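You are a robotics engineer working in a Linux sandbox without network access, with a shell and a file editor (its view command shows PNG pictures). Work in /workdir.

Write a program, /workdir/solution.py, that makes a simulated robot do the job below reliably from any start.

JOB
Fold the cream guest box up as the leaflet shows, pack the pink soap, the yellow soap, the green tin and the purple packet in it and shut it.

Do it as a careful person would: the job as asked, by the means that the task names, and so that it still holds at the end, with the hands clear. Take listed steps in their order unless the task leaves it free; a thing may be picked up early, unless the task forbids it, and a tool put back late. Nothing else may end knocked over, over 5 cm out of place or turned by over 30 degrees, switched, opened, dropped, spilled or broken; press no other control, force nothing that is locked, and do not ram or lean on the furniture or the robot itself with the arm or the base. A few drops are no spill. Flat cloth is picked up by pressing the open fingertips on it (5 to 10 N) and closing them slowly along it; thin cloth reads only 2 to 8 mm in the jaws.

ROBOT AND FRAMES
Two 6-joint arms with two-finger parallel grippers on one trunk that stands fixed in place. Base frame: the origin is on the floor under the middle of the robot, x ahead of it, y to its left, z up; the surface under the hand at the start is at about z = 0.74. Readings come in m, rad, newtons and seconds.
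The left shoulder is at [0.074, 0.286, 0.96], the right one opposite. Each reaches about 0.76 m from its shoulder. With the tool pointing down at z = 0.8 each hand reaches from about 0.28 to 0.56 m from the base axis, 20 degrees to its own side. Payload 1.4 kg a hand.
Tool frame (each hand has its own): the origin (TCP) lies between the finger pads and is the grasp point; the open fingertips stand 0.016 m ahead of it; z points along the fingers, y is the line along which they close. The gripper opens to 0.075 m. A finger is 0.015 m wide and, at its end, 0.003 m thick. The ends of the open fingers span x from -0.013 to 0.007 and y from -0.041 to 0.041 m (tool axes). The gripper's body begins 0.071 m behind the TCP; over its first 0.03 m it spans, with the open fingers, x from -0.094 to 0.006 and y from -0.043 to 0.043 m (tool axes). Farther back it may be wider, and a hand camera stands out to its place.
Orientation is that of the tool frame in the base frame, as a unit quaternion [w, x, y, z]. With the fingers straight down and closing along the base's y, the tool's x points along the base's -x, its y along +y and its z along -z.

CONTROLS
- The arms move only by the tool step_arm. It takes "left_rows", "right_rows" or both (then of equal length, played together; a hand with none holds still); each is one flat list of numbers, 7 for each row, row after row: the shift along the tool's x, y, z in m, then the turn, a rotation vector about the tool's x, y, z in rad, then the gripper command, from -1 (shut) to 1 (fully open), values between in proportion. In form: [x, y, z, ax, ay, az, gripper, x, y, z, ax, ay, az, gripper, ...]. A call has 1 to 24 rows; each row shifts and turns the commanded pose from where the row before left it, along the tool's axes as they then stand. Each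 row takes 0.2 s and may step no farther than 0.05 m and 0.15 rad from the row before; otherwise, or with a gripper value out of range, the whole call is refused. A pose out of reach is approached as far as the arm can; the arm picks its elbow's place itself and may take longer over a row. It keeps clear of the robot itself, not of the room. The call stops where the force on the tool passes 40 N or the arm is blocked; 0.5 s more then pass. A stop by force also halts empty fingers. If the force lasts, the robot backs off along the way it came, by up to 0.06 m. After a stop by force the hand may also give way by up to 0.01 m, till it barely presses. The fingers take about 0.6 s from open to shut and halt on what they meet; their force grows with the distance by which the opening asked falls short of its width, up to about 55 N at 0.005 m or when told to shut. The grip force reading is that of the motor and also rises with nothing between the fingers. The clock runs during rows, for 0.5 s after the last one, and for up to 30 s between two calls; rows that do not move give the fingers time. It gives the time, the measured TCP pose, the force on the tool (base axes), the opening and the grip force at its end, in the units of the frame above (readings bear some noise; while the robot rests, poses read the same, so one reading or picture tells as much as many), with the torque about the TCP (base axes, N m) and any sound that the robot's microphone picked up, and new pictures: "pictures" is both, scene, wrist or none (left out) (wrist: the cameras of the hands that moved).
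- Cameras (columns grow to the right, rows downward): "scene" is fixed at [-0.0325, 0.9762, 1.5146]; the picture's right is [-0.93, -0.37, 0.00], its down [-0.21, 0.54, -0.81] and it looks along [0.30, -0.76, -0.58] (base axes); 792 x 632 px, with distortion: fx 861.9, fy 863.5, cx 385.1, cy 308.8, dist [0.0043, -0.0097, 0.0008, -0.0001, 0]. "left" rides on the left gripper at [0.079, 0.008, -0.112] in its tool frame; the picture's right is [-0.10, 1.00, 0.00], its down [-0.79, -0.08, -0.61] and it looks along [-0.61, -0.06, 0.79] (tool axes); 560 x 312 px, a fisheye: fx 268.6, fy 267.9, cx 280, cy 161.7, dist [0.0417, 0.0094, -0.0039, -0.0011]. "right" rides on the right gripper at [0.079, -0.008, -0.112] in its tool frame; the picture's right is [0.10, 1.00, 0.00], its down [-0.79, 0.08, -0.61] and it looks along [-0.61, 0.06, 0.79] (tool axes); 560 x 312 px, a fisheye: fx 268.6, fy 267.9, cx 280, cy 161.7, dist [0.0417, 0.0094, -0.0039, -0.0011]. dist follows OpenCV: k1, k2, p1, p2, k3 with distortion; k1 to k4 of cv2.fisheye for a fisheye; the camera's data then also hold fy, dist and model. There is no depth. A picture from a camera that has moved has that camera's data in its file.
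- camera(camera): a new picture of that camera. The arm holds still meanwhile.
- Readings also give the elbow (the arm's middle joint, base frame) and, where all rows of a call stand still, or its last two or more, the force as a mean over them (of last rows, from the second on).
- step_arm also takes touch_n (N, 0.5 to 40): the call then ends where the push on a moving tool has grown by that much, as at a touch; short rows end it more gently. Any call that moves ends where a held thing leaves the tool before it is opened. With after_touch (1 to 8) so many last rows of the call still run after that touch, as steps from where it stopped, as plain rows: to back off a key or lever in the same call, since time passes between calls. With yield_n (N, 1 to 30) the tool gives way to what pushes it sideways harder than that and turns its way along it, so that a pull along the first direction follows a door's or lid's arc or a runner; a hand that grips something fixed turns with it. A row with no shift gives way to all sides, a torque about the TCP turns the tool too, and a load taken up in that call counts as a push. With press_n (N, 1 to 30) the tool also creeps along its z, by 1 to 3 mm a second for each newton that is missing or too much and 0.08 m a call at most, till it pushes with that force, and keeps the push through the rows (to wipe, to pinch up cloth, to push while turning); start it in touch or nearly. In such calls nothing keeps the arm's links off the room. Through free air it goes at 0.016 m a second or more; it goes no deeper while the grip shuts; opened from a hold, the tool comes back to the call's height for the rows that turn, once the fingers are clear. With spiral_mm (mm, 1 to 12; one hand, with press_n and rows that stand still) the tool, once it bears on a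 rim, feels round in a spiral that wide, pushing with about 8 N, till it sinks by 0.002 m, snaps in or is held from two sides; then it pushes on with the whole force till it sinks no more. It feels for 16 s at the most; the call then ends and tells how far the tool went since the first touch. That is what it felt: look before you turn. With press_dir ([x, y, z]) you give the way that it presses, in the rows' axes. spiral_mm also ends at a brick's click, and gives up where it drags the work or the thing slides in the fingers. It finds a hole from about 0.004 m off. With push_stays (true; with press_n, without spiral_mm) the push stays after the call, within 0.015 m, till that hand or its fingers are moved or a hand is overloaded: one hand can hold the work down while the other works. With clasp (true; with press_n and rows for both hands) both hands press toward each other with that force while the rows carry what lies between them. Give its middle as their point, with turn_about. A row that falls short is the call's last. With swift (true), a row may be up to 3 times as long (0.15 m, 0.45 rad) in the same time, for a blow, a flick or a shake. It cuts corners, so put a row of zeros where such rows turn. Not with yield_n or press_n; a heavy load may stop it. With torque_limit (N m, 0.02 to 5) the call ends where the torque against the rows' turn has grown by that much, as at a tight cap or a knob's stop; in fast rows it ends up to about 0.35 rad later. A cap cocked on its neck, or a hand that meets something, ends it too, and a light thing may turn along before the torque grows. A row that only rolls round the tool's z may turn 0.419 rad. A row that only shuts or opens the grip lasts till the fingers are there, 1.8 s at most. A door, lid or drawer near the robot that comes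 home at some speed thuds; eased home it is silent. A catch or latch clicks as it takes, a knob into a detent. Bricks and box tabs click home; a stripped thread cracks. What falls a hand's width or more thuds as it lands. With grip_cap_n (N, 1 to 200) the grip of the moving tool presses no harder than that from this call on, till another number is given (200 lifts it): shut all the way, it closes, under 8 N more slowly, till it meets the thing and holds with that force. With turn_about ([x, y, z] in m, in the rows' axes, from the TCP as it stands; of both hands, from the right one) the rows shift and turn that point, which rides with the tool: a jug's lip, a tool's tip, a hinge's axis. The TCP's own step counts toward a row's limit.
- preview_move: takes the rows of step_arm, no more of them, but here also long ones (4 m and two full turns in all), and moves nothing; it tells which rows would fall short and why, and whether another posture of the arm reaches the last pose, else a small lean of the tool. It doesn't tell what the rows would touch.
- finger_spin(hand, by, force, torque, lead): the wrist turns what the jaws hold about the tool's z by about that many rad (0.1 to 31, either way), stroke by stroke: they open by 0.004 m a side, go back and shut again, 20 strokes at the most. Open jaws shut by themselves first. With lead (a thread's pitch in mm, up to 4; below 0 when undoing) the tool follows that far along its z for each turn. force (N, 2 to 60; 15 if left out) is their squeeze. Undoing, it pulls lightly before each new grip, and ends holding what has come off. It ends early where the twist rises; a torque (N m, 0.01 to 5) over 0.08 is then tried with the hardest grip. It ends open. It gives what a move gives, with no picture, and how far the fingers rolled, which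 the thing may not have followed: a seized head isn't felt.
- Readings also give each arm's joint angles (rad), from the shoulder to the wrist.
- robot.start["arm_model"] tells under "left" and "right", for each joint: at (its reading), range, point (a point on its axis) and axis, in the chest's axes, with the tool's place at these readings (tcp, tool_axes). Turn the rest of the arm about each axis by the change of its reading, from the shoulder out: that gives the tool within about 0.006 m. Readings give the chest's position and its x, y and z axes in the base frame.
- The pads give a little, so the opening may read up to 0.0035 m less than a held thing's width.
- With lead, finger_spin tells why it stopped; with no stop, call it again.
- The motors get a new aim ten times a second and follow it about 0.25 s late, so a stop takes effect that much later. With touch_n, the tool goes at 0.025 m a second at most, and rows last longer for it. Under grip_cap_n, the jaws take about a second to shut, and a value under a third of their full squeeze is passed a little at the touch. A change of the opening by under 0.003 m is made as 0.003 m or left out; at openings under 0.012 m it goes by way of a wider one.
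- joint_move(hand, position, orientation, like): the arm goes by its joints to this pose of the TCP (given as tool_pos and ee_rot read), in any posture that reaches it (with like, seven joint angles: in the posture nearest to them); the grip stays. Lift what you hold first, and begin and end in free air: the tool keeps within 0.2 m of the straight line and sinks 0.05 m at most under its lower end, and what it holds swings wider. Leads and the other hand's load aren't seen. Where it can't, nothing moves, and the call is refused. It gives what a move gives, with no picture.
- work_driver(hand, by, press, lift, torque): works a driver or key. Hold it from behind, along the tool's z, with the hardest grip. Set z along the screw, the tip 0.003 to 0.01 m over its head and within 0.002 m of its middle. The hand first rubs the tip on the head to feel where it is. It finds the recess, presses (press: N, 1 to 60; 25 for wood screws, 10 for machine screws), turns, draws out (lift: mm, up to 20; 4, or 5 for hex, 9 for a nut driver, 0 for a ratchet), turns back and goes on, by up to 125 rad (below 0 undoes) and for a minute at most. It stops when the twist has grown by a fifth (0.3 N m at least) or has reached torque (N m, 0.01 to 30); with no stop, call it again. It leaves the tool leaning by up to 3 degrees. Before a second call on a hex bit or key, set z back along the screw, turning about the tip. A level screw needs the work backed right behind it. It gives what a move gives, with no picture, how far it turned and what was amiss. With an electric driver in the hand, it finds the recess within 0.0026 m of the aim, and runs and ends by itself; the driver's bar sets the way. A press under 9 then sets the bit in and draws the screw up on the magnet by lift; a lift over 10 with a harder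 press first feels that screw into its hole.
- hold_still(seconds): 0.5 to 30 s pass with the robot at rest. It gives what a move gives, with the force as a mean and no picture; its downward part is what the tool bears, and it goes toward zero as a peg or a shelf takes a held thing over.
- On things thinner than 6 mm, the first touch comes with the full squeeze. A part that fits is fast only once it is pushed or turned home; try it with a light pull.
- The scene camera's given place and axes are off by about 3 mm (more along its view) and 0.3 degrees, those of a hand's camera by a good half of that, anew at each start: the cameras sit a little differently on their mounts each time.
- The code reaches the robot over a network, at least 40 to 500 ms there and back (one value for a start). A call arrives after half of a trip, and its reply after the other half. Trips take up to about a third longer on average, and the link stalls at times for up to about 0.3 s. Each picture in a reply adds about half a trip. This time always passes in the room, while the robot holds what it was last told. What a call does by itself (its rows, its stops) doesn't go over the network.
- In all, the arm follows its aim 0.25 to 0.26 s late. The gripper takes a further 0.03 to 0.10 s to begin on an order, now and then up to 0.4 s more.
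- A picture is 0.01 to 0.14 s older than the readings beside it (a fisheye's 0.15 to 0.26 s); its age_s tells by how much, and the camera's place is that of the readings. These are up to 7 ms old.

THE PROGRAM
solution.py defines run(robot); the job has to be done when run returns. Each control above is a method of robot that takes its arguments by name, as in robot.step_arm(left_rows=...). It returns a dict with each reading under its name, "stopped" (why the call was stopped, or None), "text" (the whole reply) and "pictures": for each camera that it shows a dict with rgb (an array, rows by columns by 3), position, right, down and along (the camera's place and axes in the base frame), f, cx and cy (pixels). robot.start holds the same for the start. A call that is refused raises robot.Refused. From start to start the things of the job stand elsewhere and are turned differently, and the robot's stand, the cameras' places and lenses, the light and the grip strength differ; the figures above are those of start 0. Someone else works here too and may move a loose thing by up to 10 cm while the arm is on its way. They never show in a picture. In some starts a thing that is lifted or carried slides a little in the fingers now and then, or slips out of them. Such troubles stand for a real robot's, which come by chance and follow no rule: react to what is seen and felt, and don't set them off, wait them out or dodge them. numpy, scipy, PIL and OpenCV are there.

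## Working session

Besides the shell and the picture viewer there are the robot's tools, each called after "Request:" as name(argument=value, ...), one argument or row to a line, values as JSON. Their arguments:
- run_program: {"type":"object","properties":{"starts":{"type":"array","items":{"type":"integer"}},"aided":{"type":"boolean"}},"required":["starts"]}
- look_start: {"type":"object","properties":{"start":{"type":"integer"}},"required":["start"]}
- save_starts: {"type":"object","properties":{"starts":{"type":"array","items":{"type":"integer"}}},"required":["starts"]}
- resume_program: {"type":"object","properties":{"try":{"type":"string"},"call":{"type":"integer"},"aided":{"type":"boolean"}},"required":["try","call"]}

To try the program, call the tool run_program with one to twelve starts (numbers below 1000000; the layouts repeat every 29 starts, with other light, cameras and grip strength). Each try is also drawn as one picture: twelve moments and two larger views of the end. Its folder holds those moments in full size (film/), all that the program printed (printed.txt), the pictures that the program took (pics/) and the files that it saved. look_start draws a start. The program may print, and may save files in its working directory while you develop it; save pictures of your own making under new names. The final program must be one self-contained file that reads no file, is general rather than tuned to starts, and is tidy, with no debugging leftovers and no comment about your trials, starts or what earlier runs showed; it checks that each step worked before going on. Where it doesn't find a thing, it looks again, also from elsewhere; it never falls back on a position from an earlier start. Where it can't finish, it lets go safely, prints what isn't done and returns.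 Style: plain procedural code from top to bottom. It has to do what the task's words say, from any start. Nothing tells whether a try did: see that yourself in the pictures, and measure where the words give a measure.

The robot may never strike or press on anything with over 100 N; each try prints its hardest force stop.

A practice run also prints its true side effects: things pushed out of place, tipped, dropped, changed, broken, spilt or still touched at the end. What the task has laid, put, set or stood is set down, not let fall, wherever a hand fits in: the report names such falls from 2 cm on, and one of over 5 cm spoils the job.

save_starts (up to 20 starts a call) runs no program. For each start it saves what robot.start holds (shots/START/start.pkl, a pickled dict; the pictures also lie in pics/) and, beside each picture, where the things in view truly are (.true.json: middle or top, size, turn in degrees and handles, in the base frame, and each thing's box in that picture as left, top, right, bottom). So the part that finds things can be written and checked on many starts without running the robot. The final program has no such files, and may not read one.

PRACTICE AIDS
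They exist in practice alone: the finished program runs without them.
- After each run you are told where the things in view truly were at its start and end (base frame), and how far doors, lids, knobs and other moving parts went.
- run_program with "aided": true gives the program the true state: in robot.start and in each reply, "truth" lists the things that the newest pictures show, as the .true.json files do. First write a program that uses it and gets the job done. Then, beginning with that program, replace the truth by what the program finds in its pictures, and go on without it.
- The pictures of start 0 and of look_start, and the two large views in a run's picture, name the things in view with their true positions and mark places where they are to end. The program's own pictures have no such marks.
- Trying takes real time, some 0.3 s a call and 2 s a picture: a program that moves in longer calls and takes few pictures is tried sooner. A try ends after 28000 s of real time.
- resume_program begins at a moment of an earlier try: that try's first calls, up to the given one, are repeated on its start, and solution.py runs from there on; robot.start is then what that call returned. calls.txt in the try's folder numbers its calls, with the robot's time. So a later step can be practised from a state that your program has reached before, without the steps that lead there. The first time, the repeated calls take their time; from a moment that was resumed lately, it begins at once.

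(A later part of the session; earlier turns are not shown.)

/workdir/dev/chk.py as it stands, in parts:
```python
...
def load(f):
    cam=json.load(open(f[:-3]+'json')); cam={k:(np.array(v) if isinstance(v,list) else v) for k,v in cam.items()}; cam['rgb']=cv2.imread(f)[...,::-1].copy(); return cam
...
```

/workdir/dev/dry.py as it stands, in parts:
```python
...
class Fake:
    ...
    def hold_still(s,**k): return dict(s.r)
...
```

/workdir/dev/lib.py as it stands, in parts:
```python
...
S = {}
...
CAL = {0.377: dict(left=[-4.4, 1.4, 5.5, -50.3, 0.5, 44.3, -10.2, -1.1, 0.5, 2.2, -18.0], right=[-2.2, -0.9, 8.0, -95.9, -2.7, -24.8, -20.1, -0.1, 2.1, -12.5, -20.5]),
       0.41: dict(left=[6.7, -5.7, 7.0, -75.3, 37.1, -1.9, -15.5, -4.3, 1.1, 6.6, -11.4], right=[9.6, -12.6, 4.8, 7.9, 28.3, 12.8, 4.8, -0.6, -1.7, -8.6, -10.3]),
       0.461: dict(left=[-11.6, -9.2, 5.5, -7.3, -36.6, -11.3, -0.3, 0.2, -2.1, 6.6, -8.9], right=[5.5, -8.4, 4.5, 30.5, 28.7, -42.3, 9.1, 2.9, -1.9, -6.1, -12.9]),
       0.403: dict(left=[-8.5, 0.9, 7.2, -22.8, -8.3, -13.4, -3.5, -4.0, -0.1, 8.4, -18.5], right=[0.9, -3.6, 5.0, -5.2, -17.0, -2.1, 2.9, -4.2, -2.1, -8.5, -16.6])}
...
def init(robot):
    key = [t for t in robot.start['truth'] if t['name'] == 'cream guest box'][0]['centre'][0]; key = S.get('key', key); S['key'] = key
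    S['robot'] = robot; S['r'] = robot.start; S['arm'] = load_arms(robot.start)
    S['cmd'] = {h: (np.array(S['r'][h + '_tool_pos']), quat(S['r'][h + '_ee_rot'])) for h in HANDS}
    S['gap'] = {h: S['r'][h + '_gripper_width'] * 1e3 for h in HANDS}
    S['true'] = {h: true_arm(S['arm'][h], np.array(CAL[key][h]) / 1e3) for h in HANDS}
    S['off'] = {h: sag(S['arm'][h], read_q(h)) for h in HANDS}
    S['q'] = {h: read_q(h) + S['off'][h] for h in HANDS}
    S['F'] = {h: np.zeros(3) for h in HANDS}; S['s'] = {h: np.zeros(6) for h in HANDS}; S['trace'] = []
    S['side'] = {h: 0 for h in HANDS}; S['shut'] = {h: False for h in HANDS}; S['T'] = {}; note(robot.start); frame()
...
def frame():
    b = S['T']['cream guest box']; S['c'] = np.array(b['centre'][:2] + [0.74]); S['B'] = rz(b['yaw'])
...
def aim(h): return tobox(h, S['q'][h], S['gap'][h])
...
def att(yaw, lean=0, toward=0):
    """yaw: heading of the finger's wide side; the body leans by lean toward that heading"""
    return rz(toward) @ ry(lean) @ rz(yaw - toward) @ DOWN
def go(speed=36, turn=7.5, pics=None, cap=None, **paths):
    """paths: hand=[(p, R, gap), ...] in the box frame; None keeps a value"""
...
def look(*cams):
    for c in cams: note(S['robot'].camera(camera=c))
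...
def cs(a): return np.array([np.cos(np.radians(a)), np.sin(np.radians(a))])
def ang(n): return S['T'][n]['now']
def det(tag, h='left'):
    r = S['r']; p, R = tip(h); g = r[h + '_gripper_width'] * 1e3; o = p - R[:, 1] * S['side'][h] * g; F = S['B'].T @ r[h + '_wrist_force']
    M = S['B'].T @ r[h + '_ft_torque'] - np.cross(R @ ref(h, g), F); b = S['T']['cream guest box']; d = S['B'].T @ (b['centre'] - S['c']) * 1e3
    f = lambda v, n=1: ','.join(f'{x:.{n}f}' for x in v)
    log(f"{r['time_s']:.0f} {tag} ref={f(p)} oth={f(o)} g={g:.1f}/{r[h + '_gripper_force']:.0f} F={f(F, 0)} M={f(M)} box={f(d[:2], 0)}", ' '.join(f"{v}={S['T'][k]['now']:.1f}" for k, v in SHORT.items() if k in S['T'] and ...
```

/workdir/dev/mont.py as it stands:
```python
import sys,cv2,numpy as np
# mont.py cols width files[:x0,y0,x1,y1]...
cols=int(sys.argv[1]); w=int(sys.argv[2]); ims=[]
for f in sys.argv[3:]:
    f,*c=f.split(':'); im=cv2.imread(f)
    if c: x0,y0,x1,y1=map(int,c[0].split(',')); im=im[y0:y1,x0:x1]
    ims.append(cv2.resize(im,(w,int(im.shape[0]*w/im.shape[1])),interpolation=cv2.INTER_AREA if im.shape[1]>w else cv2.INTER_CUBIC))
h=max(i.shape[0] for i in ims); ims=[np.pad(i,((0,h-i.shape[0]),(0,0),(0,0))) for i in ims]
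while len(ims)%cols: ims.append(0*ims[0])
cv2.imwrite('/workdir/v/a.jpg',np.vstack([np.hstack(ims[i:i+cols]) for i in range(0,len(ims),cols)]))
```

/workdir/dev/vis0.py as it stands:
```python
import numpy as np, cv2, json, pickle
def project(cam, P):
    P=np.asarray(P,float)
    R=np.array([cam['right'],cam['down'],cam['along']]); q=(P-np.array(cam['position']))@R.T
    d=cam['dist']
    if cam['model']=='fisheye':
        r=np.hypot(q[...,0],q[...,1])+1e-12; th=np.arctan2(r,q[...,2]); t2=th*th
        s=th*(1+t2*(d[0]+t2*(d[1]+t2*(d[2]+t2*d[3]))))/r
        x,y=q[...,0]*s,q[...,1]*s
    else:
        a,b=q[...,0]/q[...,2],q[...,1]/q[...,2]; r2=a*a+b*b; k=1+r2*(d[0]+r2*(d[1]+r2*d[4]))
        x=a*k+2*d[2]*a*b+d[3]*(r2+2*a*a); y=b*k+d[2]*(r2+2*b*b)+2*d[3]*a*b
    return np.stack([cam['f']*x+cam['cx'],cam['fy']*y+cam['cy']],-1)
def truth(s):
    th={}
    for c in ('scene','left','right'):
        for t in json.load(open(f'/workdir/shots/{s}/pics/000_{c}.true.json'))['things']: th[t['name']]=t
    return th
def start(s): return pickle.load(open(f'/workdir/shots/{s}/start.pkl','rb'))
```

```bash
cd /workdir
cat > dev/e5.py <<'E'
T2=1.35
def flapfns(h,o,out,yaw):
    u=np.r_[cs(out),0]; S['side'][h]=-np.sign(att(yaw)[:,1]@u)
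    return lambda d,z=2.7:np.r_[o,z]-d*u
def pinch(h,name,o,out,yaw,L,lean=32,press=27,d=10):
    frame(); P=flapfns(h,o,out,yaw); G=lambda w,**k:go(**{h:w},**k)
    def at(a,d,gap,F=None):
        e=np.array([d,-3.4])+L*cs(a); return (P(d),att(yaw,-np.degrees(np.arctan2(e[1],e[0])),out),gap,F)
    G([(P(d+4,50),att(yaw,np.degrees(3.4/(d+L+4)),out),d+L+10),(P(d+4,12),)])
    G([(P(d+4),),(N,N,N,[0,0,-3])],speed=4)
    B=np.r_[-1.5*cs(out),0]; g=d+L
    G([at(0,d+2,g),(N,),(N,),(N,N,N,B+[0,0,-press]),at(1.2,d,g)])
    for i in range(4):
        if S['r'][h+'_gripper_force']>15: break
        g-=3.1; G([(P(max(g-L+2,0)),N,g),(N,)])
    det('tight',h)
    G([at(lean,max(g-L+3,0),g,B+[0,0,-24])],turn=4); det('lift',h)
    G([at(lean-18,max(g-L+3,0),g,B+[0,0,-24]),(N,N,g+10),(N,),(N,N,N,[0,0,0]),(P(d,10),)]); det('free',h)
def stroke(h,name,o,out,yaw,L,lean,top,a0,press=16,cap=None):
    frame(); P=flapfns(h,o,out,yaw); G=lambda w,**k:go(**{h:w},**k); B=np.r_[-1*cs(out),0]
    d=min(30,69-L*cs(a0)[0])
    def gh(a,l,d):
        e=L*cs(a)+T2*cs(a-90)-[-d,T2]; return e@cs(l),e@cs(l+90)
    g0,h0=gh(a0,-1,d)
    G([(P(d,10),att(yaw,1,out),min(75,g0+8))]); G([(P(d),),(N,N,N,[0,0,-3]),(N,N,N,B+[0,0,-press])],speed=4)
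    w=[]; g=g0-2; w+=[(N,N,g),(N,),(N,)]; a=a0
    if cap: w+=[(N,)]*3; S['shut'][h]=True
    for l in np.linspace(-1,lean,int(lean/3)+1)[1:]:
        dd=d-(0 if cap else 3*l/lean); A=np.arange(l,l+90,.5); a=min(top,A[np.argmin([abs(gh(x,l,dd)[1]-h0) for x in A])])
        need=gh(a,l,dd)[0]-2.5
        if need<g-1: g=min(g-3.1,need)
        w.append((P(dd),att(yaw,-l,out),g))
    if a-lean>55 and a<top and not cap:
        need=gh(min(top,lean+90),lean,dd)[0]-1; w+=[(N,N,(g+need)/2),(N,N,need)]; g=need
    G(w+[(N,)],cap=cap); det(f'stroke {a0:.0f}->{a:.0f} g{g:.0f}',h); S['shut'][h]=False; S['gap'][h]=g=S['r'][h+'_gripper_width']*1e3
    G([(N,att(yaw,-lean+8,out),min(75,g+8)),(N,att(yaw,-lean+16,out),min(75,g+16)),(N,att(yaw,0,out),min(75,g+26),[0,0,0]),(P(d,10),)],cap=cap and 200); det('free',h)
def fold(h,name,o,out,yaw,L,want,cap=None):
    pinch(h,name,o,out,yaw,L); back=19
    for i in range(4):
        a=ang(name)
        if a>want-3: break
        if a>want-20: back+=want-a
        stroke(h,name,o,out,yaw,L,28,want+back,a,cap=cap if a<25 else None)
    go(**{h:[(aim(h)[0]+[0,0,45],)]})
def main(robot):
    fold('left','left side',[-86.5,0],180,-90,39.3,90); fold('left','right side',[86.5,0],0,-90,39.3,90,cap=9); look('scene')
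E
cat dev/lib.py dev/e5.py > solution.py; cat dev/dry.py; python3 dev/dry.py 0 | tail -30
```

```text
import sys,os; sys.path.insert(0,'/workdir/dev')
from vis0 import start,truth,project
exec(open('/workdir/solution.py').read())
class Fake:
    def __init__(s,n):
        s.start=start(n) if isinstance(n,int) else pickle.load(open(n,'rb'))
        if 'truth' not in s.start: s.start['truth']=list(truth(n).values())
        s.r=dict(s.start); s.r['text']=''; s.arm=load_arms(s.start); s.n=0
        s.q={h:np.array(s.r[h+'_joint angles'])[JN] for h in HANDS}; s.c={h:(np.array(s.r[h+'_tool_pos']),quat(s.r[h+'_ee_rot'])) for h in HANDS}; s.g={h:s.r[h+'_gripper_width']*1e3 for h in HANDS}
    def step_arm(s,**kw):
        rows={h:np.reshape(kw[h+'_rows'],(-1,7)) for h in HANDS if h+'_rows' in kw}; n=len(list(rows.values())[0]); s.n+=1; m=np.ones(5)
        qe={h:ik(s.arm[h],*S['cmd'][h],S['q'][h])[0] for h in HANDS}
        for i in range(n):
            for h in rows:
                r=rows[h][i]; p,R=s.c[h]; s.c[h]=(p+R@r[:3],R@rv(r[3:6])); s.q[h]=ik(s.arm[h],*s.c[h],s.q[h])[0]; s.g[h]=(r[6]+1)*37.5
                if np.linalg.norm(r[:3])>.05 or np.linalg.norm(r[3:6])>.15: print('REFUSED',s.n,h,r)
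            a,b=[balls(S['true'][h],S['plan'][h].pop(0) if h in rows else S['q'][h],s.g[h]) for h in HANDS]
            m=np.minimum(m,[apart(a,b),shelf(a),shelf(b)]+[(c[:,2]-c[:,3])[c[:,3]>.011].min()-.74 for c in (a,b)])
        if m.min()<0.008: print('call',s.n,'arms,shelfL,shelfR,tableL,tableR',m*1e3,[aim(h)[0] for h in HANDS])
        for h in HANDS:
            pp,RR=fk(s.arm[h],S['q'][h]-S['off'][h])[:2]; x=Rot.from_matrix(RR).as_quat(); s.r[h+'_tool_pos']=pp; s.r[h+'_ee_rot']=np.roll(x,1); s.r[h+'_joint angles']=np.insert(s.q[h],2,0); s.r[h+'_gripper_width']=s.g[h]/1e3
        s.r['time_s']+=n*.2+.8; return dict(s.r)
    def hold_still(s,**k): return dict(s.r)
    def camera(s,camera):
        if camera=='scene': print('q',[np.degrees(s.q[h]).round() for h in HANDS],'apart',round(1e3*apart(*[balls(s.arm[h],s.q[h],s.g[h]) for h in HANDS])))
        return {}
def log(*a):
    if a[0]=='LIMIT': print(*a)
if __name__=='__main__':
    os.chdir('/tmp'); f=Fake(int(sys.argv[1]) if sys.argv[1].isdigit() else '/workdir/'+sys.argv[1]); run(f); print('calls',f.n,'time',round(f.r['time_s']))
q [array([ 34.,  51.,  69.,  62.,  89., -69.]), array([-0.,  4., 96., 80., 90., -1.])] apart 238
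calls 52 time 112
```

Request:
run_program(
  starts=[0,7],
  aided=true,
)

```text
start 0: the program ran to its end; ended at 118 s after 49 calls; force stops 0; side effects: none; picture: runs/027_start0/film.png
truly, at the start (base frame, m): cream guest box middle [0.377, 0.099, 0.741], turned -10.0 degrees; pink soap middle [0.31, -0.202, 0.756], turned -114.0 degrees; cream guest box inside top [0.377, 0.101, 0.743], turned -10.0 degrees; yellow soap middle [0.277, -0.279, 0.756], turned -114.0 degrees; green tin middle [0.38, -0.232, 0.755], turned -114.0 degrees; purple packet middle [0.346, -0.309, 0.756], turned -114.0 degrees; cream guest box left front ear middle [0.257, 0.032, 0.741], turned to -0.0 degrees (shut 90.0, open 0.0); cream guest box left side middle [0.272, 0.118, 0.741], turned to 0.0 degrees (shut 90.0, open 0.0); cream guest box front wall middle [0.362, 0.014, 0.741], turned to -0.0 degrees (shut 90.0, open 0.0); cream guest box wall top middle [0.358, -0.008, 0.741], turned to -0.0 degrees (shut 90.0, open 0.0); cream guest box inner wall middle [0.354, -0.03, 0.741], turned to 0.0 degrees (shut 90.0, open 0.0); cherry wood tray middle [0.328, -0.256, 0.746], turned -114.0 degrees; cream guest box left back ear middle [0.287, 0.202, 0.741], turned to 0.0 degrees (shut 90.0, open 0.0); cream guest box back wall middle [0.392, 0.184, 0.741], turned to -0.0 degrees (shut 90.0, open 0.0); cream guest box right front ear middle [0.466, -0.005, 0.741], turned to -0.0 degrees (shut 90.0, open 0.0); cream guest box right side middle [0.481, 0.081, 0.741], turned to 0.0 degrees (shut 90.0, open 0.0)
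truly, at the end (base frame, m): cream guest box middle [0.368, 0.1, 0.742], turned -11.0 degrees; pink soap middle [0.31, -0.202, 0.756], turned -114.0 degrees; cream guest box inside top [0.368, 0.102, 0.743], turned -11.0 degrees; yellow soap middle [0.277, -0.279, 0.756], turned -114.0 degrees; green tin middle [0.38, -0.232, 0.755], turned -114.0 degrees; purple packet middle [0.346, -0.309, 0.756], turned -114.0 degrees; cream guest box right side middle [0.462, 0.081, 0.759], turned to 60.6 degrees (shut 90.0, open 0.0); cream guest box right front ear middle [0.445, -0.004, 0.758], turned to 0.0 degrees (shut 90.0, open 0.0); cream guest box right back ear middle [0.479, 0.165, 0.758], turned to 0.1 degrees (shut 90.0, open 0.0); cream guest box front wall middle [0.351, 0.015, 0.742], turned to 0.0 degrees (shut 90.0, open 0.0); cream guest box back wall middle [0.385, 0.185, 0.742], turned to -0.0 degrees (shut 90.0, open 0.0); cream guest box wall top middle [0.347, -0.007, 0.742], turned to -0.0 degrees (shut 90.0, open 0.0); cream guest box inner wall middle [0.342, -0.029, 0.742], turned to -0.0 degrees (shut 90.0, open 0.0); cream guest box right lid wing middle [0.495, 0.248, 0.742], turned to 0.0 degrees (shut 90.0, open 0.0); cream guest box left side middle [0.273, 0.119, 0.759], turned to 60.4 degrees (shut 90.0, open 0.0); cream guest box lid middle [0.4, 0.264, 0.742], turned to 0.0 degrees (shut 90.0, open 0.0)
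truly, parts that move: cream guest box left front ear turns from 90 (shut) to 0 (open) degrees: -0 at the start, -0 to -0 on the way, 0 at the end; cream guest box left side turns from 90 (shut) to 0 (open) degrees: 0 at the start, 0 to 113.6 on the way, 60.4 at the end; cream guest box front wall turns from 90 (shut) to 0 (open) degrees: -0 at the start, -0 to 0.1 on the way, 0 at the end; cream guest box wall top turns from 90 (shut) to 0 (open) degrees: -0 at the start, -0 to -0 on the way, -0 at the end; cream guest box inner wall turns from 90 (shut) to 0 (open) degrees: 0 at the start, 0 to 0 on the way, -0 at the end; cream guest box left back ear turns from 90 (shut) to 0 (open) degrees: 0 at the start, 0 to 0 on the way, 0 at the end; cream guest box back wall turns from 90 (shut) to 0 (open) degrees: -0 at the start, -0 to -0 on the way, -0 at the end; cream guest box right front ear turns from 90 (shut) to 0 (open) degrees: -0 at the start, -0 to -0 on the way, 0 at the end

start 7: the program ran to its end; ended at 104 s after 49 calls; force stops 1, the hardest at 40 N; side effects: none; picture: runs/027_start7/film.png
truly, at the start (base frame, m): cream guest box middle [0.403, 0.089, 0.741], turned 25.0 degrees; pink soap middle [0.398, -0.178, 0.756], turned -123.0 degrees; cream guest box inside top [0.403, 0.091, 0.743], turned 25.0 degrees; yellow soap middle [0.352, -0.249, 0.756], turned -123.0 degrees; green tin middle [0.462, -0.219, 0.755], turned -123.0 degrees; purple packet middle [0.416, -0.29, 0.756], turned -123.0 degrees; cream guest box left side middle [0.307, 0.045, 0.741], turned to 0.0 degrees (shut 90.0, open 0.0); cream guest box left back ear middle [0.272, 0.123, 0.741], turned to 0.0 degrees (shut 90.0, open 0.0);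 cherry wood tray middle [0.407, -0.234, 0.746], turned -123.0 degrees; cream guest box back wall middle [0.368, 0.168, 0.741], turned to -0.0 degrees (shut 90.0, open 0.0); cream guest box left front ear middle [0.344, -0.034, 0.741], turned to -0.0 degrees (shut 90.0, open 0.0); cream guest box front wall middle [0.439, 0.011, 0.741], turned to -0.0 degrees (shut 90.0, open 0.0); cream guest box wall top middle [0.449, -0.01, 0.741], turned to -0.0 degrees (shut 90.0, open 0.0); cream guest box left lid wing middle [0.245, 0.203, 0.741], turned to 0.0 degrees (shut 90.0, open 0.0); cream guest box inner wall middle [0.458, -0.03, 0.741], turned to 0.0 degrees (shut 90.0, open 0.0); cream guest box lid middle [0.334, 0.241, 0.741], turned to 0.0 degrees (shut 90.0, open 0.0)
truly, at the end (base frame, m): cream guest box middle [0.388, 0.085, 0.742], turned 21.0 degrees; pink soap middle [0.398, -0.178, 0.756], turned -123.0 degrees; cream guest box inside top [0.387, 0.087, 0.743], turned 21.0 degrees; yellow soap middle [0.352, -0.249, 0.756], turned -123.0 degrees; green tin middle [0.462, -0.219, 0.755], turned -123.0 degrees; purple packet middle [0.416, -0.29, 0.756], turned -123.0 degrees; cream guest box right side middle [0.485, 0.123, 0.749], turned to 23.8 degrees (shut 90.0, open 0.0); cream guest box right front ear middle [0.517, 0.042, 0.749], turned to 0.1 degrees (shut 90.0, open 0.0); cream guest box right back ear middle [0.454, 0.203, 0.749], turned to 0.1 degrees (shut 90.0, open 0.0); cream guest box front wall middle [0.419, 0.005, 0.742], turned to 0.2 degrees (shut 90.0, open 0.0); cream guest box back wall middle [0.357, 0.166, 0.742], turned to 0.0 degrees (shut 90.0, open 0.0); cream guest box wall top middle [0.427, -0.016, 0.742], turned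 to -0.1 degrees (shut 90.0, open 0.0); cream guest box inner wall middle [0.435, -0.037, 0.742], turned to -0.0 degrees (shut 90.0, open 0.0); cream guest box right lid wing middle [0.416, 0.279, 0.742], turned to 0.0 degrees (shut 90.0, open 0.0); cream guest box lid middle [0.327, 0.241, 0.742], turned to -0.0 degrees (shut 90.0, open 0.0); cream guest box left side middle [0.29, 0.047, 0.747], turned to 17.2 degrees (shut 90.0, open 0.0)
truly, parts that move: cream guest box left side turns from 90 (shut) to 0 (open) degrees: 0 at the start, 0 to 32.1 on the way, 17.2 at the end; cream guest box left back ear turns from 90 (shut) to 0 (open) degrees: 0 at the start, 0 to 0 on the way, 0 at the end; cream guest box back wall turns from 90 (shut) to 0 (open) degrees: -0 at the start, -0 to -0 on the way, 0 at the end; cream guest box left front ear turns from 90 (shut) to 0 (open) degrees: -0 at the start, -0 to -0 on the way, -0 at the end; cream guest box front wall turns from 90 (shut) to 0 (open) degrees: -0 at the start, -0 to 0.3 on the way, 0.2 at the end; cream guest box wall top turns from 90 (shut) to 0 (open) degrees: -0 at the start, -0.1 to -0 on the way, -0.1 at the end; cream guest box left lid wing turns from 90 (shut) to 0 (open) degrees: 0 at the start, 0 to 0 on the way, 0 at the end; cream guest box inner wall turns from 90 (shut) to 0 (open) degrees: 0 at the start, 0 to 0 on the way, -0 at the end
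```

```bash
cd /workdir; for d in runs/027*; do cut -c1-150 $d/log.txt; echo; done
```

```text
12 tight ref=-80.6,2.2,3.1 oth=-126.9,2.3,0.9 g=46.4/16 F=-1,1,28 M=-0.0,0.1,-0.1 box=0,0 
14 lift ref=-79.6,0.7,4.7 oth=-120.4,0.7,22.4 g=44.5/6 F=0,1,24 M=-0.0,-0.2,0.1 box=0,0 LS=32.2
17 free ref=-76.1,1.4,8.6 oth=-129.2,1.4,15.8 g=53.6/0 F=-2,1,0 M=-0.1,-0.1,-0.0 box=0,0 LS=12.8
25 stroke 13->62 g54 ref=-63.8,-0.1,4.6 oth=-110.7,-0.2,30.7 g=53.7/0 F=-1,-0,18 M=-0.0,-0.2,-0.0 box=0,0 LS=55.6
27 free ref=-57.6,0.7,9.2 oth=-132.6,0.4,9.5 g=75.0/0 F=-0,0,-1 M=-0.0,-0.1,-0.0 box=1,0 LS=25.2
34 stroke 25->78 g45 ref=-64.3,-0.6,4.7 oth=-103.7,-0.4,26.3 g=44.9/0 F=-3,-0,17 M=-0.1,-0.2,-0.0 box=3,-0 LS=72.8
38 free ref=-56.1,0.7,10.0 oth=-127.7,0.9,10.0 g=71.6/0 F=-1,0,0 M=-0.1,0.1,0.0 box=3,-0 LS=35.5
45 stroke 36->94 g30 ref=-62.1,-1.3,4.4 oth=-87.8,-1.2,18.4 g=29.2/0 F=0,1,19 M=-0.2,-0.2,-0.1 box=-1,-1 LS=108.4
48 free ref=-57.1,0.3,9.6 oth=-112.7,0.2,10.0 g=55.6/0 F=-1,1,-1 M=-0.0,-0.1,-0.0 box=-1,-0 LS=55.6
55 stroke 56->109 g26 ref=-61.7,-0.1,4.7 oth=-84.3,-0.1,16.9 g=25.7/0 F=-1,0,18 M=-0.0,-0.1,0.0 box=-1,-1 LS=113.6
57 free ref=-55.4,0.7,10.4 oth=-107.3,0.8,10.3 g=51.9/0 F=2,-2,-1 M=0.0,0.0,0.1 box=0,-1 LS=60.8
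68 tight ref=76.7,-0.6,4.4 oth=123.2,-0.7,1.6 g=46.6/22 F=-0,1,30 M=-0.1,-0.4,0.0 box=0,0 LS=60.8
71 lift ref=76.4,0.8,4.4 oth=117.8,0.8,21.7 g=44.9/12 F=3,0,25 M=-0.1,0.2,-0.0 box=0,0 LS=60.8 RS=32.3
74 free ref=73.4,1.8,6.2 oth=125.6,1.8,12.7 g=52.7/0 F=4,-3,-1 M=0.1,0.1,-0.0 box=0,0 LS=60.7 RS=12.6
82 stroke 13->64 g54 ref=61.6,-1.7,5.6 oth=107.8,-1.6,31.4 g=53.0/6 F=2,1,15 M=-0.1,-0.0,0.0 box=-1,-0 LS=60.7 RS=60.8
84 free ref=58.6,0.2,13.2 oth=133.6,-0.3,13.3 g=75.0/0 F=-4,2,0 M=-0.0,-0.1,0.1 box=-1,-0 LS=60.7 RS=28.4
91 stroke 28->82 g44 ref=63.0,-3.1,5.1 oth=101.1,-2.9,25.7 g=43.3/0 F=2,-1,16 M=-0.0,0.1,-0.1 box=-7,1 LS=60.4 RS=69.3
95 free ref=52.9,2.1,5.3 oth=122.8,1.7,4.7 g=69.9/0 F=2,-1,-1 M=0.1,0.0,-0.0 box=-7,1 LS=60.4 RS=33.5
102 stroke 34->90 g30 ref=61.1,0.9,4.1 oth=87.3,1.0,18.2 g=29.8/0 F=0,-0,18 M=-0.1,0.1,-0.0 box=-2,-0 LS=60.4 RS=101.7
105 free ref=53.2,1.4,5.7 oth=109.8,1.3,5.1 g=56.6/0 F=-0,-0,-1 M=0.0,-0.0,-0.0 box=-3,-1 LS=60.4 RS=51.7
112 stroke 52->109 g25 ref=59.0,-0.6,4.9 oth=81.7,-0.5,16.9 g=25.7/0 F=-1,-1,17 M=0.0,0.0,-0.0 box=1,0 LS=60.4 RS=117.8
116 free ref=52.8,2.0,6.8 oth=105.3,1.7,6.1 g=52.5/0 F=-0,0,-1 M=0.0,-0.0,-0.0 box=-1,1 LS=60.4 RS=60.6

9 tight ref=-80.8,0.1,2.6 oth=-126.2,0.3,0.3 g=45.4/16 F=-2,-1,28 M=-0.0,-0.1,0.0 box=-1,0 
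11 lift ref=-80.1,0.6,3.5 oth=-120.2,0.8,20.8 g=43.7/5 F=-3,2,24 M=-0.2,-0.3,-0.0 box=0,0 LS=32.1
14 free ref=-77.1,1.2,10.0 oth=-129.8,1.0,17.2 g=53.2/0 F=-0,-0,-1 M=-0.0,-0.0,0.0 box=0,0 LS=12.4
20 stroke 12->62 g54 ref=-63.8,0.4,3.5 oth=-110.8,0.3,29.0 g=53.5/0 F=-2,1,16 M=-0.1,-0.1,-0.0 box=3,-0 LS=14.5
23 free ref=-57.0,1.8,9.6 oth=-131.5,1.7,9.8 g=74.5/0 F=0,-0,-1 M=-0.0,-0.0,0.0 box=3,-0 LS=14.5
29 stroke 14->64 g54 ref=-63.0,-0.9,3.5 oth=-109.5,-0.7,28.7 g=52.9/0 F=-2,1,16 M=-0.0,-0.1,0.0 box=5,-0 LS=15.3
32 free ref=-56.8,-0.2,10.5 oth=-131.3,-0.3,10.7 g=74.5/0 F=0,-1,-1 M=0.0,-0.0,0.1 box=5,-0 LS=15.3
38 stroke 15->66 g51 ref=-64.3,-1.8,3.6 oth=-107.7,-1.4,27.6 g=49.6/0 F=-3,1,16 M=-0.0,-0.1,0.0 box=7,0 LS=16.1
40 free ref=-56.0,-1.8,10.4 oth=-131.0,-1.7,10.7 g=75.0/0 F=2,-3,-2 M=0.1,0.0,0.2 box=8,1 LS=16.1
   !! ['stopped in row 13 (left hand): the force on the tool passed its limit at 40 N (the readings are from after the stop); the commanded pose is no
46 stroke 16->66 g50 ref=-69.4,-0.0,8.5 oth=-115.8,-0.4,29.8 g=51.0/0 F=0,-1,0 M=0.0,0.0,0.0 box=7,0 LS=17.2
48 free ref=-51.1,-3.0,5.4 oth=-126.1,-1.8,3.9 g=75.0/0 F=-2,4,0 M=-0.1,-0.1,-0.1 box=8,1 LS=17.2
59 tight ref=80.9,-3.7,3.7 oth=126.4,-4.3,1.5 g=45.6/15 F=-2,2,29 M=-0.0,-0.1,0.0 box=2,-0 LS=17.2
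61 lift ref=79.7,-2.9,3.4 oth=120.3,-3.3,20.5 g=44.0/6 F=2,-1,25 M=0.1,0.3,-0.0 box=2,-0 LS=17.2 RS=31.1
64 free ref=79.0,0.9,5.4 oth=132.0,0.2,13.2 g=53.5/0 F=4,-4,-1 M=0.2,0.1,-0.1 box=2,-0 LS=17.2 RS=11.5
70 stroke 12->64 g54 ref=71.1,-8.3,4.7 oth=101.6,-8.0,21.9 g=35.0/0 F=2,-2,15 M=0.1,0.1,-0.0 box=-4,0 LS=17.2 RS=14.1
73 free ref=61.1,-1.4,4.0 oth=122.4,-1.6,5.2 g=61.3/0 F=1,-1,-1 M=0.0,0.0,-0.0 box=-6,-0 LS=17.2 RS=14.1
80 stroke 14->66 g54 ref=76.0,-7.3,4.7 oth=106.6,-6.8,22.4 g=35.3/14 F=1,2,15 M=-0.1,0.1,-0.1 box=-11,1 LS=17.2 RS=38.9
83 free ref=60.4,-1.6,4.3 oth=122.0,-1.8,5.6 g=61.6/0 F=3,-3,-1 M=0.1,0.0,-0.1 box=-13,1 LS=17.2 RS=15.3
90 stroke 15->68 g54 ref=76.8,-7.6,5.0 oth=106.8,-7.1,22.6 g=34.7/16 F=-1,2,15 M=-0.0,-0.0,-0.2 box=-11,0 LS=17.2 RS=42.5
93 free ref=61.5,-2.4,4.1 oth=122.3,-2.8,5.3 g=60.8/0 F=3,-3,-1 M=0.1,0.1,-0.1 box=-12,1 LS=17.2 RS=22.0
100 stroke 22->76 g49 ref=75.8,-6.9,5.1 oth=105.1,-6.6,22.0 g=33.9/16 F=2,0,14 M=0.1,0.1,-0.1 box=-10,1 LS=17.2 RS=50.6
102 free ref=62.2,-0.5,5.5 oth=122.4,-1.0,7.0 g=60.2/0 F=3,-3,-0 M=0.1,0.1,-0.1 box=-12,1 LS=17.2 RS=23.8
```

```bash
cd /workdir
tail -3 runs/027_start0/calls.txt | cut -c1-200
sed -i "s/key = S.get('key', key); S\['key'\] = key/key = globals().get('KEY', key); S['key'] = key/" dev/lib.py
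cat > dev/e6.py <<'E'
KEY=0.377
def flat(h,name,o,out,yaw,gs,wait):
    frame(); P=flapfns(h,o,out,yaw); G=lambda w,**k:go(**{h:w},**k); B=np.r_[-1*cs(out),0]; d=44
    G([(P(d,55),att(yaw,0,out),75),(P(d,10),)]); G([(P(d),),(N,N,N,[0,0,-3]),(N,N,N,[0,0,-14])],speed=4); det('pin')
    G([(N,att(yaw,-3,out),55),(N,att(yaw,-20,out),42),(N,)]); det('90')
    for g in gs:
        G([(N,N,g),(N,)]); det(f'g {g}')
    if wait:
        G([(N,N,60),(N,),(N,att(yaw,-3,out),70),(N,)]); det('rel')
        G([(N,att(yaw,-3,out),55),(N,att(yaw,-20,out),42),(N,N,g),(N,)]); det('again')
        S['robot'].hold_still(seconds=wait)
    look('scene')
    G([(N,N,60),(N,),(N,att(yaw,-3,out),70),(N,)]); det('rel')
    G([(N,N,N,[0,0,0]),(P(d,55),)]); det('free')
def main(robot):
    flat('left','left side',[-86.5,0],180,-90,(36,32,27),20); flat('left','right side',[86.5,0],0,-90,(36,32,27,22,17,13),0); look('scene')
E
cat dev/lib.py dev/e5.py dev/e6.py > solution.py
```

```text
47 115.7 s step_arm
48 117.1 s step_arm
49 117.5 s camera
```

Request:
resume_program(
  try="027_start0",
  call=48,
  aided=true,
)

```text
start 0: the program ran to its end; ended at 178 s after 25 calls; force stops 0; side effects: none; picture: runs/028_start0/film.png
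truly, at the start (base frame, m): cream guest box middle [0.377, 0.099, 0.741], turned -10.0 degrees; pink soap middle [0.31, -0.202, 0.756], turned -114.0 degrees; cream guest box inside top [0.377, 0.101, 0.743], turned -10.0 degrees; yellow soap middle [0.277, -0.279, 0.756], turned -114.0 degrees; green tin middle [0.38, -0.232, 0.755], turned -114.0 degrees; purple packet middle [0.346, -0.309, 0.756], turned -114.0 degrees; cream guest box left front ear middle [0.257, 0.032, 0.741], turned to -0.0 degrees (shut 90.0, open 0.0); cream guest box left side middle [0.272, 0.118, 0.741], turned to 0.0 degrees (shut 90.0, open 0.0); cream guest box front wall middle [0.362, 0.014, 0.741], turned to -0.0 degrees (shut 90.0, open 0.0); cream guest box wall top middle [0.358, -0.008, 0.741], turned to -0.0 degrees (shut 90.0, open 0.0); cream guest box inner wall middle [0.354, -0.03, 0.741], turned to 0.0 degrees (shut 90.0, open 0.0); cherry wood tray middle [0.328, -0.256, 0.746], turned -114.0 degrees; cream guest box left back ear middle [0.287, 0.202, 0.741], turned to 0.0 degrees (shut 90.0, open 0.0); cream guest box back wall middle [0.392, 0.184, 0.741], turned to -0.0 degrees (shut 90.0, open 0.0); cream guest box right front ear middle [0.466, -0.005, 0.741], turned to -0.0 degrees (shut 90.0, open 0.0); cream guest box right side middle [0.481, 0.081, 0.741], turned to 0.0 degrees (shut 90.0, open 0.0)
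truly, at the end (base frame, m): cream guest box middle [0.345, 0.102, 0.742], turned -11.0 degrees; pink soap middle [0.31, -0.202, 0.756], turned -114.0 degrees; cream guest box inside top [0.346, 0.103, 0.743], turned -11.0 degrees; yellow soap middle [0.277, -0.279, 0.756], turned -114.0 degrees; green tin middle [0.38, -0.232, 0.755], turned -114.0 degrees; purple packet middle [0.346, -0.309, 0.756], turned -114.0 degrees; cream guest box right side middle [0.439, 0.083, 0.759], turned to 64.7 degrees (shut 90.0, open 0.0); cream guest box right back ear middle [0.455, 0.167, 0.759], turned to 0.1 degrees (shut 90.0, open 0.0); cream guest box right front ear middle [0.421, -0.003, 0.759], turned to 0.0 degrees (shut 90.0, open 0.0); cream guest box back wall middle [0.362, 0.186, 0.742], turned to 0.0 degrees (shut 90.0, open 0.0); cream guest box front wall middle [0.328, 0.017, 0.742], turned to 0.1 degrees (shut 90.0, open 0.0); cream guest box wall top middle [0.324, -0.005, 0.742], turned to -0.0 degrees (shut 90.0, open 0.0); cream guest box inner wall middle [0.32, -0.027, 0.742], turned to -0.0 degrees (shut 90.0, open 0.0); cream guest box right lid wing middle [0.473, 0.249, 0.742], turned to 0.0 degrees (shut 90.0, open 0.0); cream guest box left side middle [0.254, 0.12, 0.76], turned to 69.9 degrees (shut 90.0, open 0.0); cream guest box lid middle [0.378, 0.266, 0.742], turned to -0.0 degrees (shut 90.0, open 0.0)
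truly, parts that move: cream guest box left front ear turns from 90 (shut) to 0 (open) degrees: -0 at the start, -0 to -0 on the way, 0 at the end; cream guest box left side turns from 90 (shut) to 0 (open) degrees: 0 at the start, 0 to 129.4 on the way, 69.9 at the end; cream guest box front wall turns from 90 (shut) to 0 (open) degrees: -0 at the start, -0 to 0.1 on the way, 0.1 at the end; cream guest box wall top turns from 90 (shut) to 0 (open) degrees: -0 at the start, -0 to -0 on the way, -0 at the end; cream guest box inner wall turns from 90 (shut) to 0 (open) degrees: 0 at the start, 0 to 0 on the way, -0 at the end; cream guest box left back ear turns from 90 (shut) to 0 (open) degrees: 0 at the start, 0 to 0 on the way, 0 at the end; cream guest box back wall turns from 90 (shut) to 0 (open) degrees: -0 at the start, -0 to -0 on the way, 0 at the end; cream guest box right front ear turns from 90 (shut) to 0 (open) degrees: -0 at the start, -0 to -0 on the way, 0 at the end
```

```bash
cd /workdir; for d in runs/028*; do cut -c1-150 $d/log.txt; echo; done
```

```text
121 pin ref=-42.7,-0.8,3.8 oth=-117.2,-1.3,3.5 g=74.5/0 F=1,1,15 M=-0.1,-0.0,-0.0 box=0,0 LS=60.4 RS=60.6
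123 90 ref=-47.4,-1.6,4.1 oth=-86.4,-1.3,19.0 g=41.8/0 F=-2,0,12 M=-0.0,-0.2,-0.1 box=-3,-1 LS=106.8 RS=60.5
125 g 36 ref=-48.8,-2.0,4.3 oth=-82.5,-1.8,17.4 g=36.2/2 F=-1,-1,13 M=-0.0,-0.1,-0.1 box=-2,-1 LS=113.0 RS=60.5
126 g 32 ref=-49.5,-1.9,4.3 oth=-80.1,-1.8,16.5 g=33.0/3 F=-2,-1,13 M=0.0,-0.1,-0.0 box=-2,-1 LS=121.4 RS=60.5
127 g 27 ref=-53.1,-1.5,4.3 oth=-78.3,-1.5,14.6 g=27.2/2 F=-2,-1,12 M=-0.0,0.1,-0.0 box=-1,-1 LS=129.4 RS=60.5
130 rel ref=-52.5,-1.7,3.4 oth=-121.6,-2.6,10.1 g=69.4/0 F=-1,-1,16 M=-0.0,-0.1,-0.0 box=-1,-1 LS=70.2 RS=60.5
132 again ref=-56.7,-1.6,4.1 oth=-82.1,-1.6,15.1 g=27.7/1 F=-5,-1,16 M=-0.1,-0.2,-0.1 box=-3,-2 LS=121.7 RS=60.5
156 rel ref=-56.2,-1.5,3.6 oth=-125.5,-2.6,10.8 g=69.7/0 F=-1,-2,15 M=-0.0,-0.1,0.0 box=-3,-2 LS=70.2 RS=60.4
158 free ref=-40.9,-2.3,59.0 oth=-110.9,-2.4,61.8 g=70.0/0 F=-0,0,-2 M=-0.0,-0.1,-0.0 box=-2,-0 LS=70.2 RS=60.4
162 pin ref=44.8,-1.9,4.1 oth=117.7,-1.9,4.5 g=72.9/0 F=1,-0,14 M=-0.0,0.1,-0.0 box=0,0 LS=70.2 RS=60.4
164 90 ref=47.7,-1.7,4.8 oth=87.0,-1.3,19.5 g=42.0/0 F=1,1,13 M=-0.0,0.1,0.0 box=1,-1 LS=70.2 RS=104.4
165 g 36 ref=47.6,-1.2,4.7 oth=81.4,-1.0,17.6 g=36.2/1 F=1,-0,11 M=0.0,-0.0,-0.0 box=0,0 LS=70.2 RS=111.6
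166 g 32 ref=48.8,-1.3,5.0 oth=79.5,-1.1,17.0 g=33.0/4 F=2,0,10 M=0.0,-0.2,-0.0 box=-1,-0 LS=70.1 RS=117.9
168 g 27 ref=50.0,-1.9,4.7 oth=75.5,-1.7,14.8 g=27.4/2 F=2,1,10 M=-0.0,-0.1,0.0 box=-7,-1 LS=70.1 RS=112.7
169 g 22 ref=51.9,-2.1,4.9 oth=73.2,-1.8,13.5 g=23.0/4 F=1,-1,11 M=0.0,-0.1,-0.0 box=-10,-2 LS=70.0 RS=113.0
170 g 17 ref=53.4,-3.0,5.0 oth=69.4,-2.8,11.5 g=17.2/1 F=2,0,8 M=-0.0,-0.0,0.0 box=-15,-2 LS=70.0 RS=112.1
172 g 13 ref=54.6,-3.6,5.0 oth=67.3,-3.4,10.2 g=13.8/2 F=4,1,9 M=0.0,-0.1,-0.0 box=-17,-2 LS=69.9 RS=112.3
175 rel ref=52.5,-3.8,4.3 oth=122.0,-3.7,10.4 g=69.7/0 F=-1,2,12 M=0.0,-0.1,0.1 box=-20,-3 LS=69.9 RS=64.7
177 free ref=45.9,-2.0,60.6 oth=115.6,-2.1,65.4 g=69.9/0 F=4,-1,-1 M=-0.0,0.1,-0.1 box=-21,-2 LS=69.9 RS=64.7
```

```bash
cd /workdir
cat dev/e4.py; python3 - <<'E'
import pickle,numpy as np
s=pickle.load(open('shots/0/start.pkl','rb'))
m=s['arm_model']['left']; np.set_printoptions(precision=3,suppress=True)
print(np.degrees(m['range']).round()); print(np.array(m['point'])); print(np.array(m['axis'])); print(np.degrees(m['at']), m['tcp'])
E
```

```text
def run(robot):
    init(robot,0.41); S['c']=np.array([0,0,.74]); S['B']=np.eye(3); S['off']={h:np.zeros(6) for h in HANDS}; S['q']={h:read_q(h) for h in HANDS}
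    go(left=[([380,260,170],att(0),0)],right=[([380,-260,170],att(0),0)])
    rng=np.random.default_rng(0); out=[]; A=S['arm']; t0=time.time()
    def path(h,p,R):
        p0,R0=S['cmd'][h]; w=Rot.from_matrix(R0.T@R).as_rotvec(); q=S['q'][h]
        for s in (.25,.5,.75,1):
            q,m=ik(A[h],p0+s*(p-p0),R0@rv(w*s),q)
            if m<0.05 or shelf(balls(A[h],q,0))<0.045: return None
        return q,[*(R0.T@(p-p0)),*w,-1]
    while len(out)<330 and time.time()-t0<420:
        mode='body' if len(out)<70 else 'arm'
        pl=np.array([rng.uniform(.3,.48),rng.uniform(.12,.25),rng.uniform(.76,.85)]); Rl=att(rng.uniform(-130,90),rng.uniform(0,50),rng.uniform(0,270))
        a=path('left',pl,Rl)
        if a is None: continue
        if mode=='arm':
            pr=np.array([rng.uniform(.3,.48),rng.uniform(0,.15),rng.uniform(.76,.85)]); Rr=att(rng.uniform(-70,150),rng.uniform(10,60),rng.uniform(-160,-60))
            b=path('right',pr,Rr); d=pr-pl
        else: b=(S['q']['right'],[0]*6+[-1]); d=np.array([-1,0,rng.uniform(-.3,.3)])
        if b is None: continue
        bb=balls(A['right'],b[0],0); d=d/np.linalg.norm(d)*0.004
        f=lambda q:apart(balls(A['left'],q,0),bb) if mode=='arm' else shelf(balls(A['left'],q,0))
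        if not 0.04<f(a[0])<0.07: continue
        qs=[a[0]]
        for i in range(1,24):
            q,m=ik(A['left'],pl+d*i,Rl,qs[-1]); qs.append(q)
        if m<0.02: continue
        try: r=robot.preview_move(left_rows=[float(x) for x in a[1]+[*(Rl.T@d),0,0,0,-1]*23],right_rows=[float(x) for x in b[1]+([0]*6+[-1])*23])
        except robot.Refused as e: log(e); continue
        out.append((mode,qs,b[0],r['text']))
    pickle.dump((A,out),open('probe.pkl','wb'))
[[-148.  173.]
 [ -88.  118.]
 [   0.    0.]
 [   2.  175.]
 [ -88.   88.]
 [   2.  178.]
 [-118.  118.]]
[[ 0.06   0.3   -0.041]
 [ 0.074  0.286  0.   ]
 [ 0.074  0.286  0.   ]
 [ 0.139  0.219  0.247]
 [ 0.314  0.038  0.233]
 [ 0.341  0.009  0.16 ]
 [ 0.314  0.038  0.124]]
[[ 0.     0.    -1.   ]
 [ 0.719  0.695  0.   ]
 [ 0.     0.     0.   ]
 [ 0.719  0.695  0.   ]
 [ 0.719  0.695  0.   ]
 [ 0.695 -0.719  0.002]
 [-0.004 -0.001  1.   ]]
[45.97 20.64  0.   86.21 73.04 90.2  45.7 ] [0.2704, 0.0379, -0.007]
```

```bash
cd /workdir; ls runs/028_start0/pics; python3 dev/mont.py 2 640 runs/028_start0/pics/*scene.png
```

```text
080_scene.json
080_scene.png
094_scene.json
094_scene.png
097_scene.json
097_scene.png
```

View /workdir/v/a.jpg

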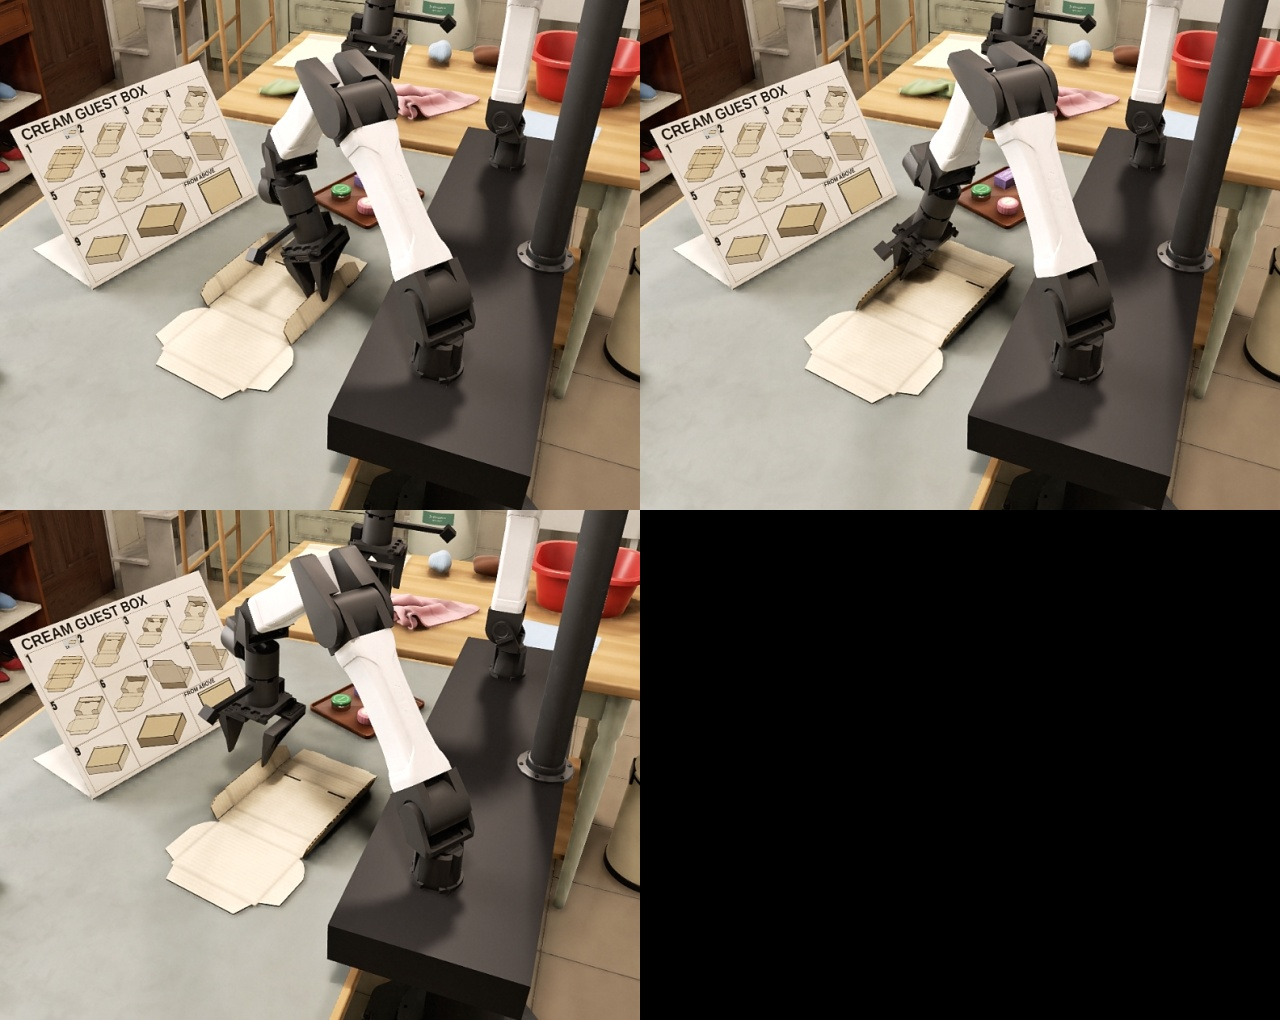

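```bash
cd /workdir; cat > dev/e6.py <<'E'
KEY=0.377
def flat(h,name,o,out,yaw,gs,l):
    frame(); P=flapfns(h,o,out,yaw); G=lambda w,**k:go(**{h:w},**k); B=np.r_[-1*cs(out),0]; d=50
    G([(P(d,55),att(yaw,0,out),75),(P(d,10),)]); G([(P(d),),(N,N,N,[0,0,-3]),(N,N,N,[0,0,-25])],speed=4); det('pin')
    G([(N,att(yaw,-3,out),55),(P(d-4),att(yaw,-20,out),42),(N,att(yaw,-l,out),34)]); det('90')
    for g in gs:
        G([(N,N,g),(N,)]); det(f'g {g}')
    look('scene')
    G([(N,att(yaw,-20,out),50),(N,),(N,att(yaw,-3,out),70),(N,)]); det('rel')
    G([(N,N,N,[0,0,0]),(P(d,55),)]); det('free')
def main(robot):
    flat('left','left side',[-86.5,0],180,-90,(27,20,13,8),30); flat('left','right side',[86.5,0],0,-90,(27,22,17,13),30); look('scene')
E
cat dev/lib.py dev/e5.py dev/e6.py > solution.py
```

```text
(no output)
```

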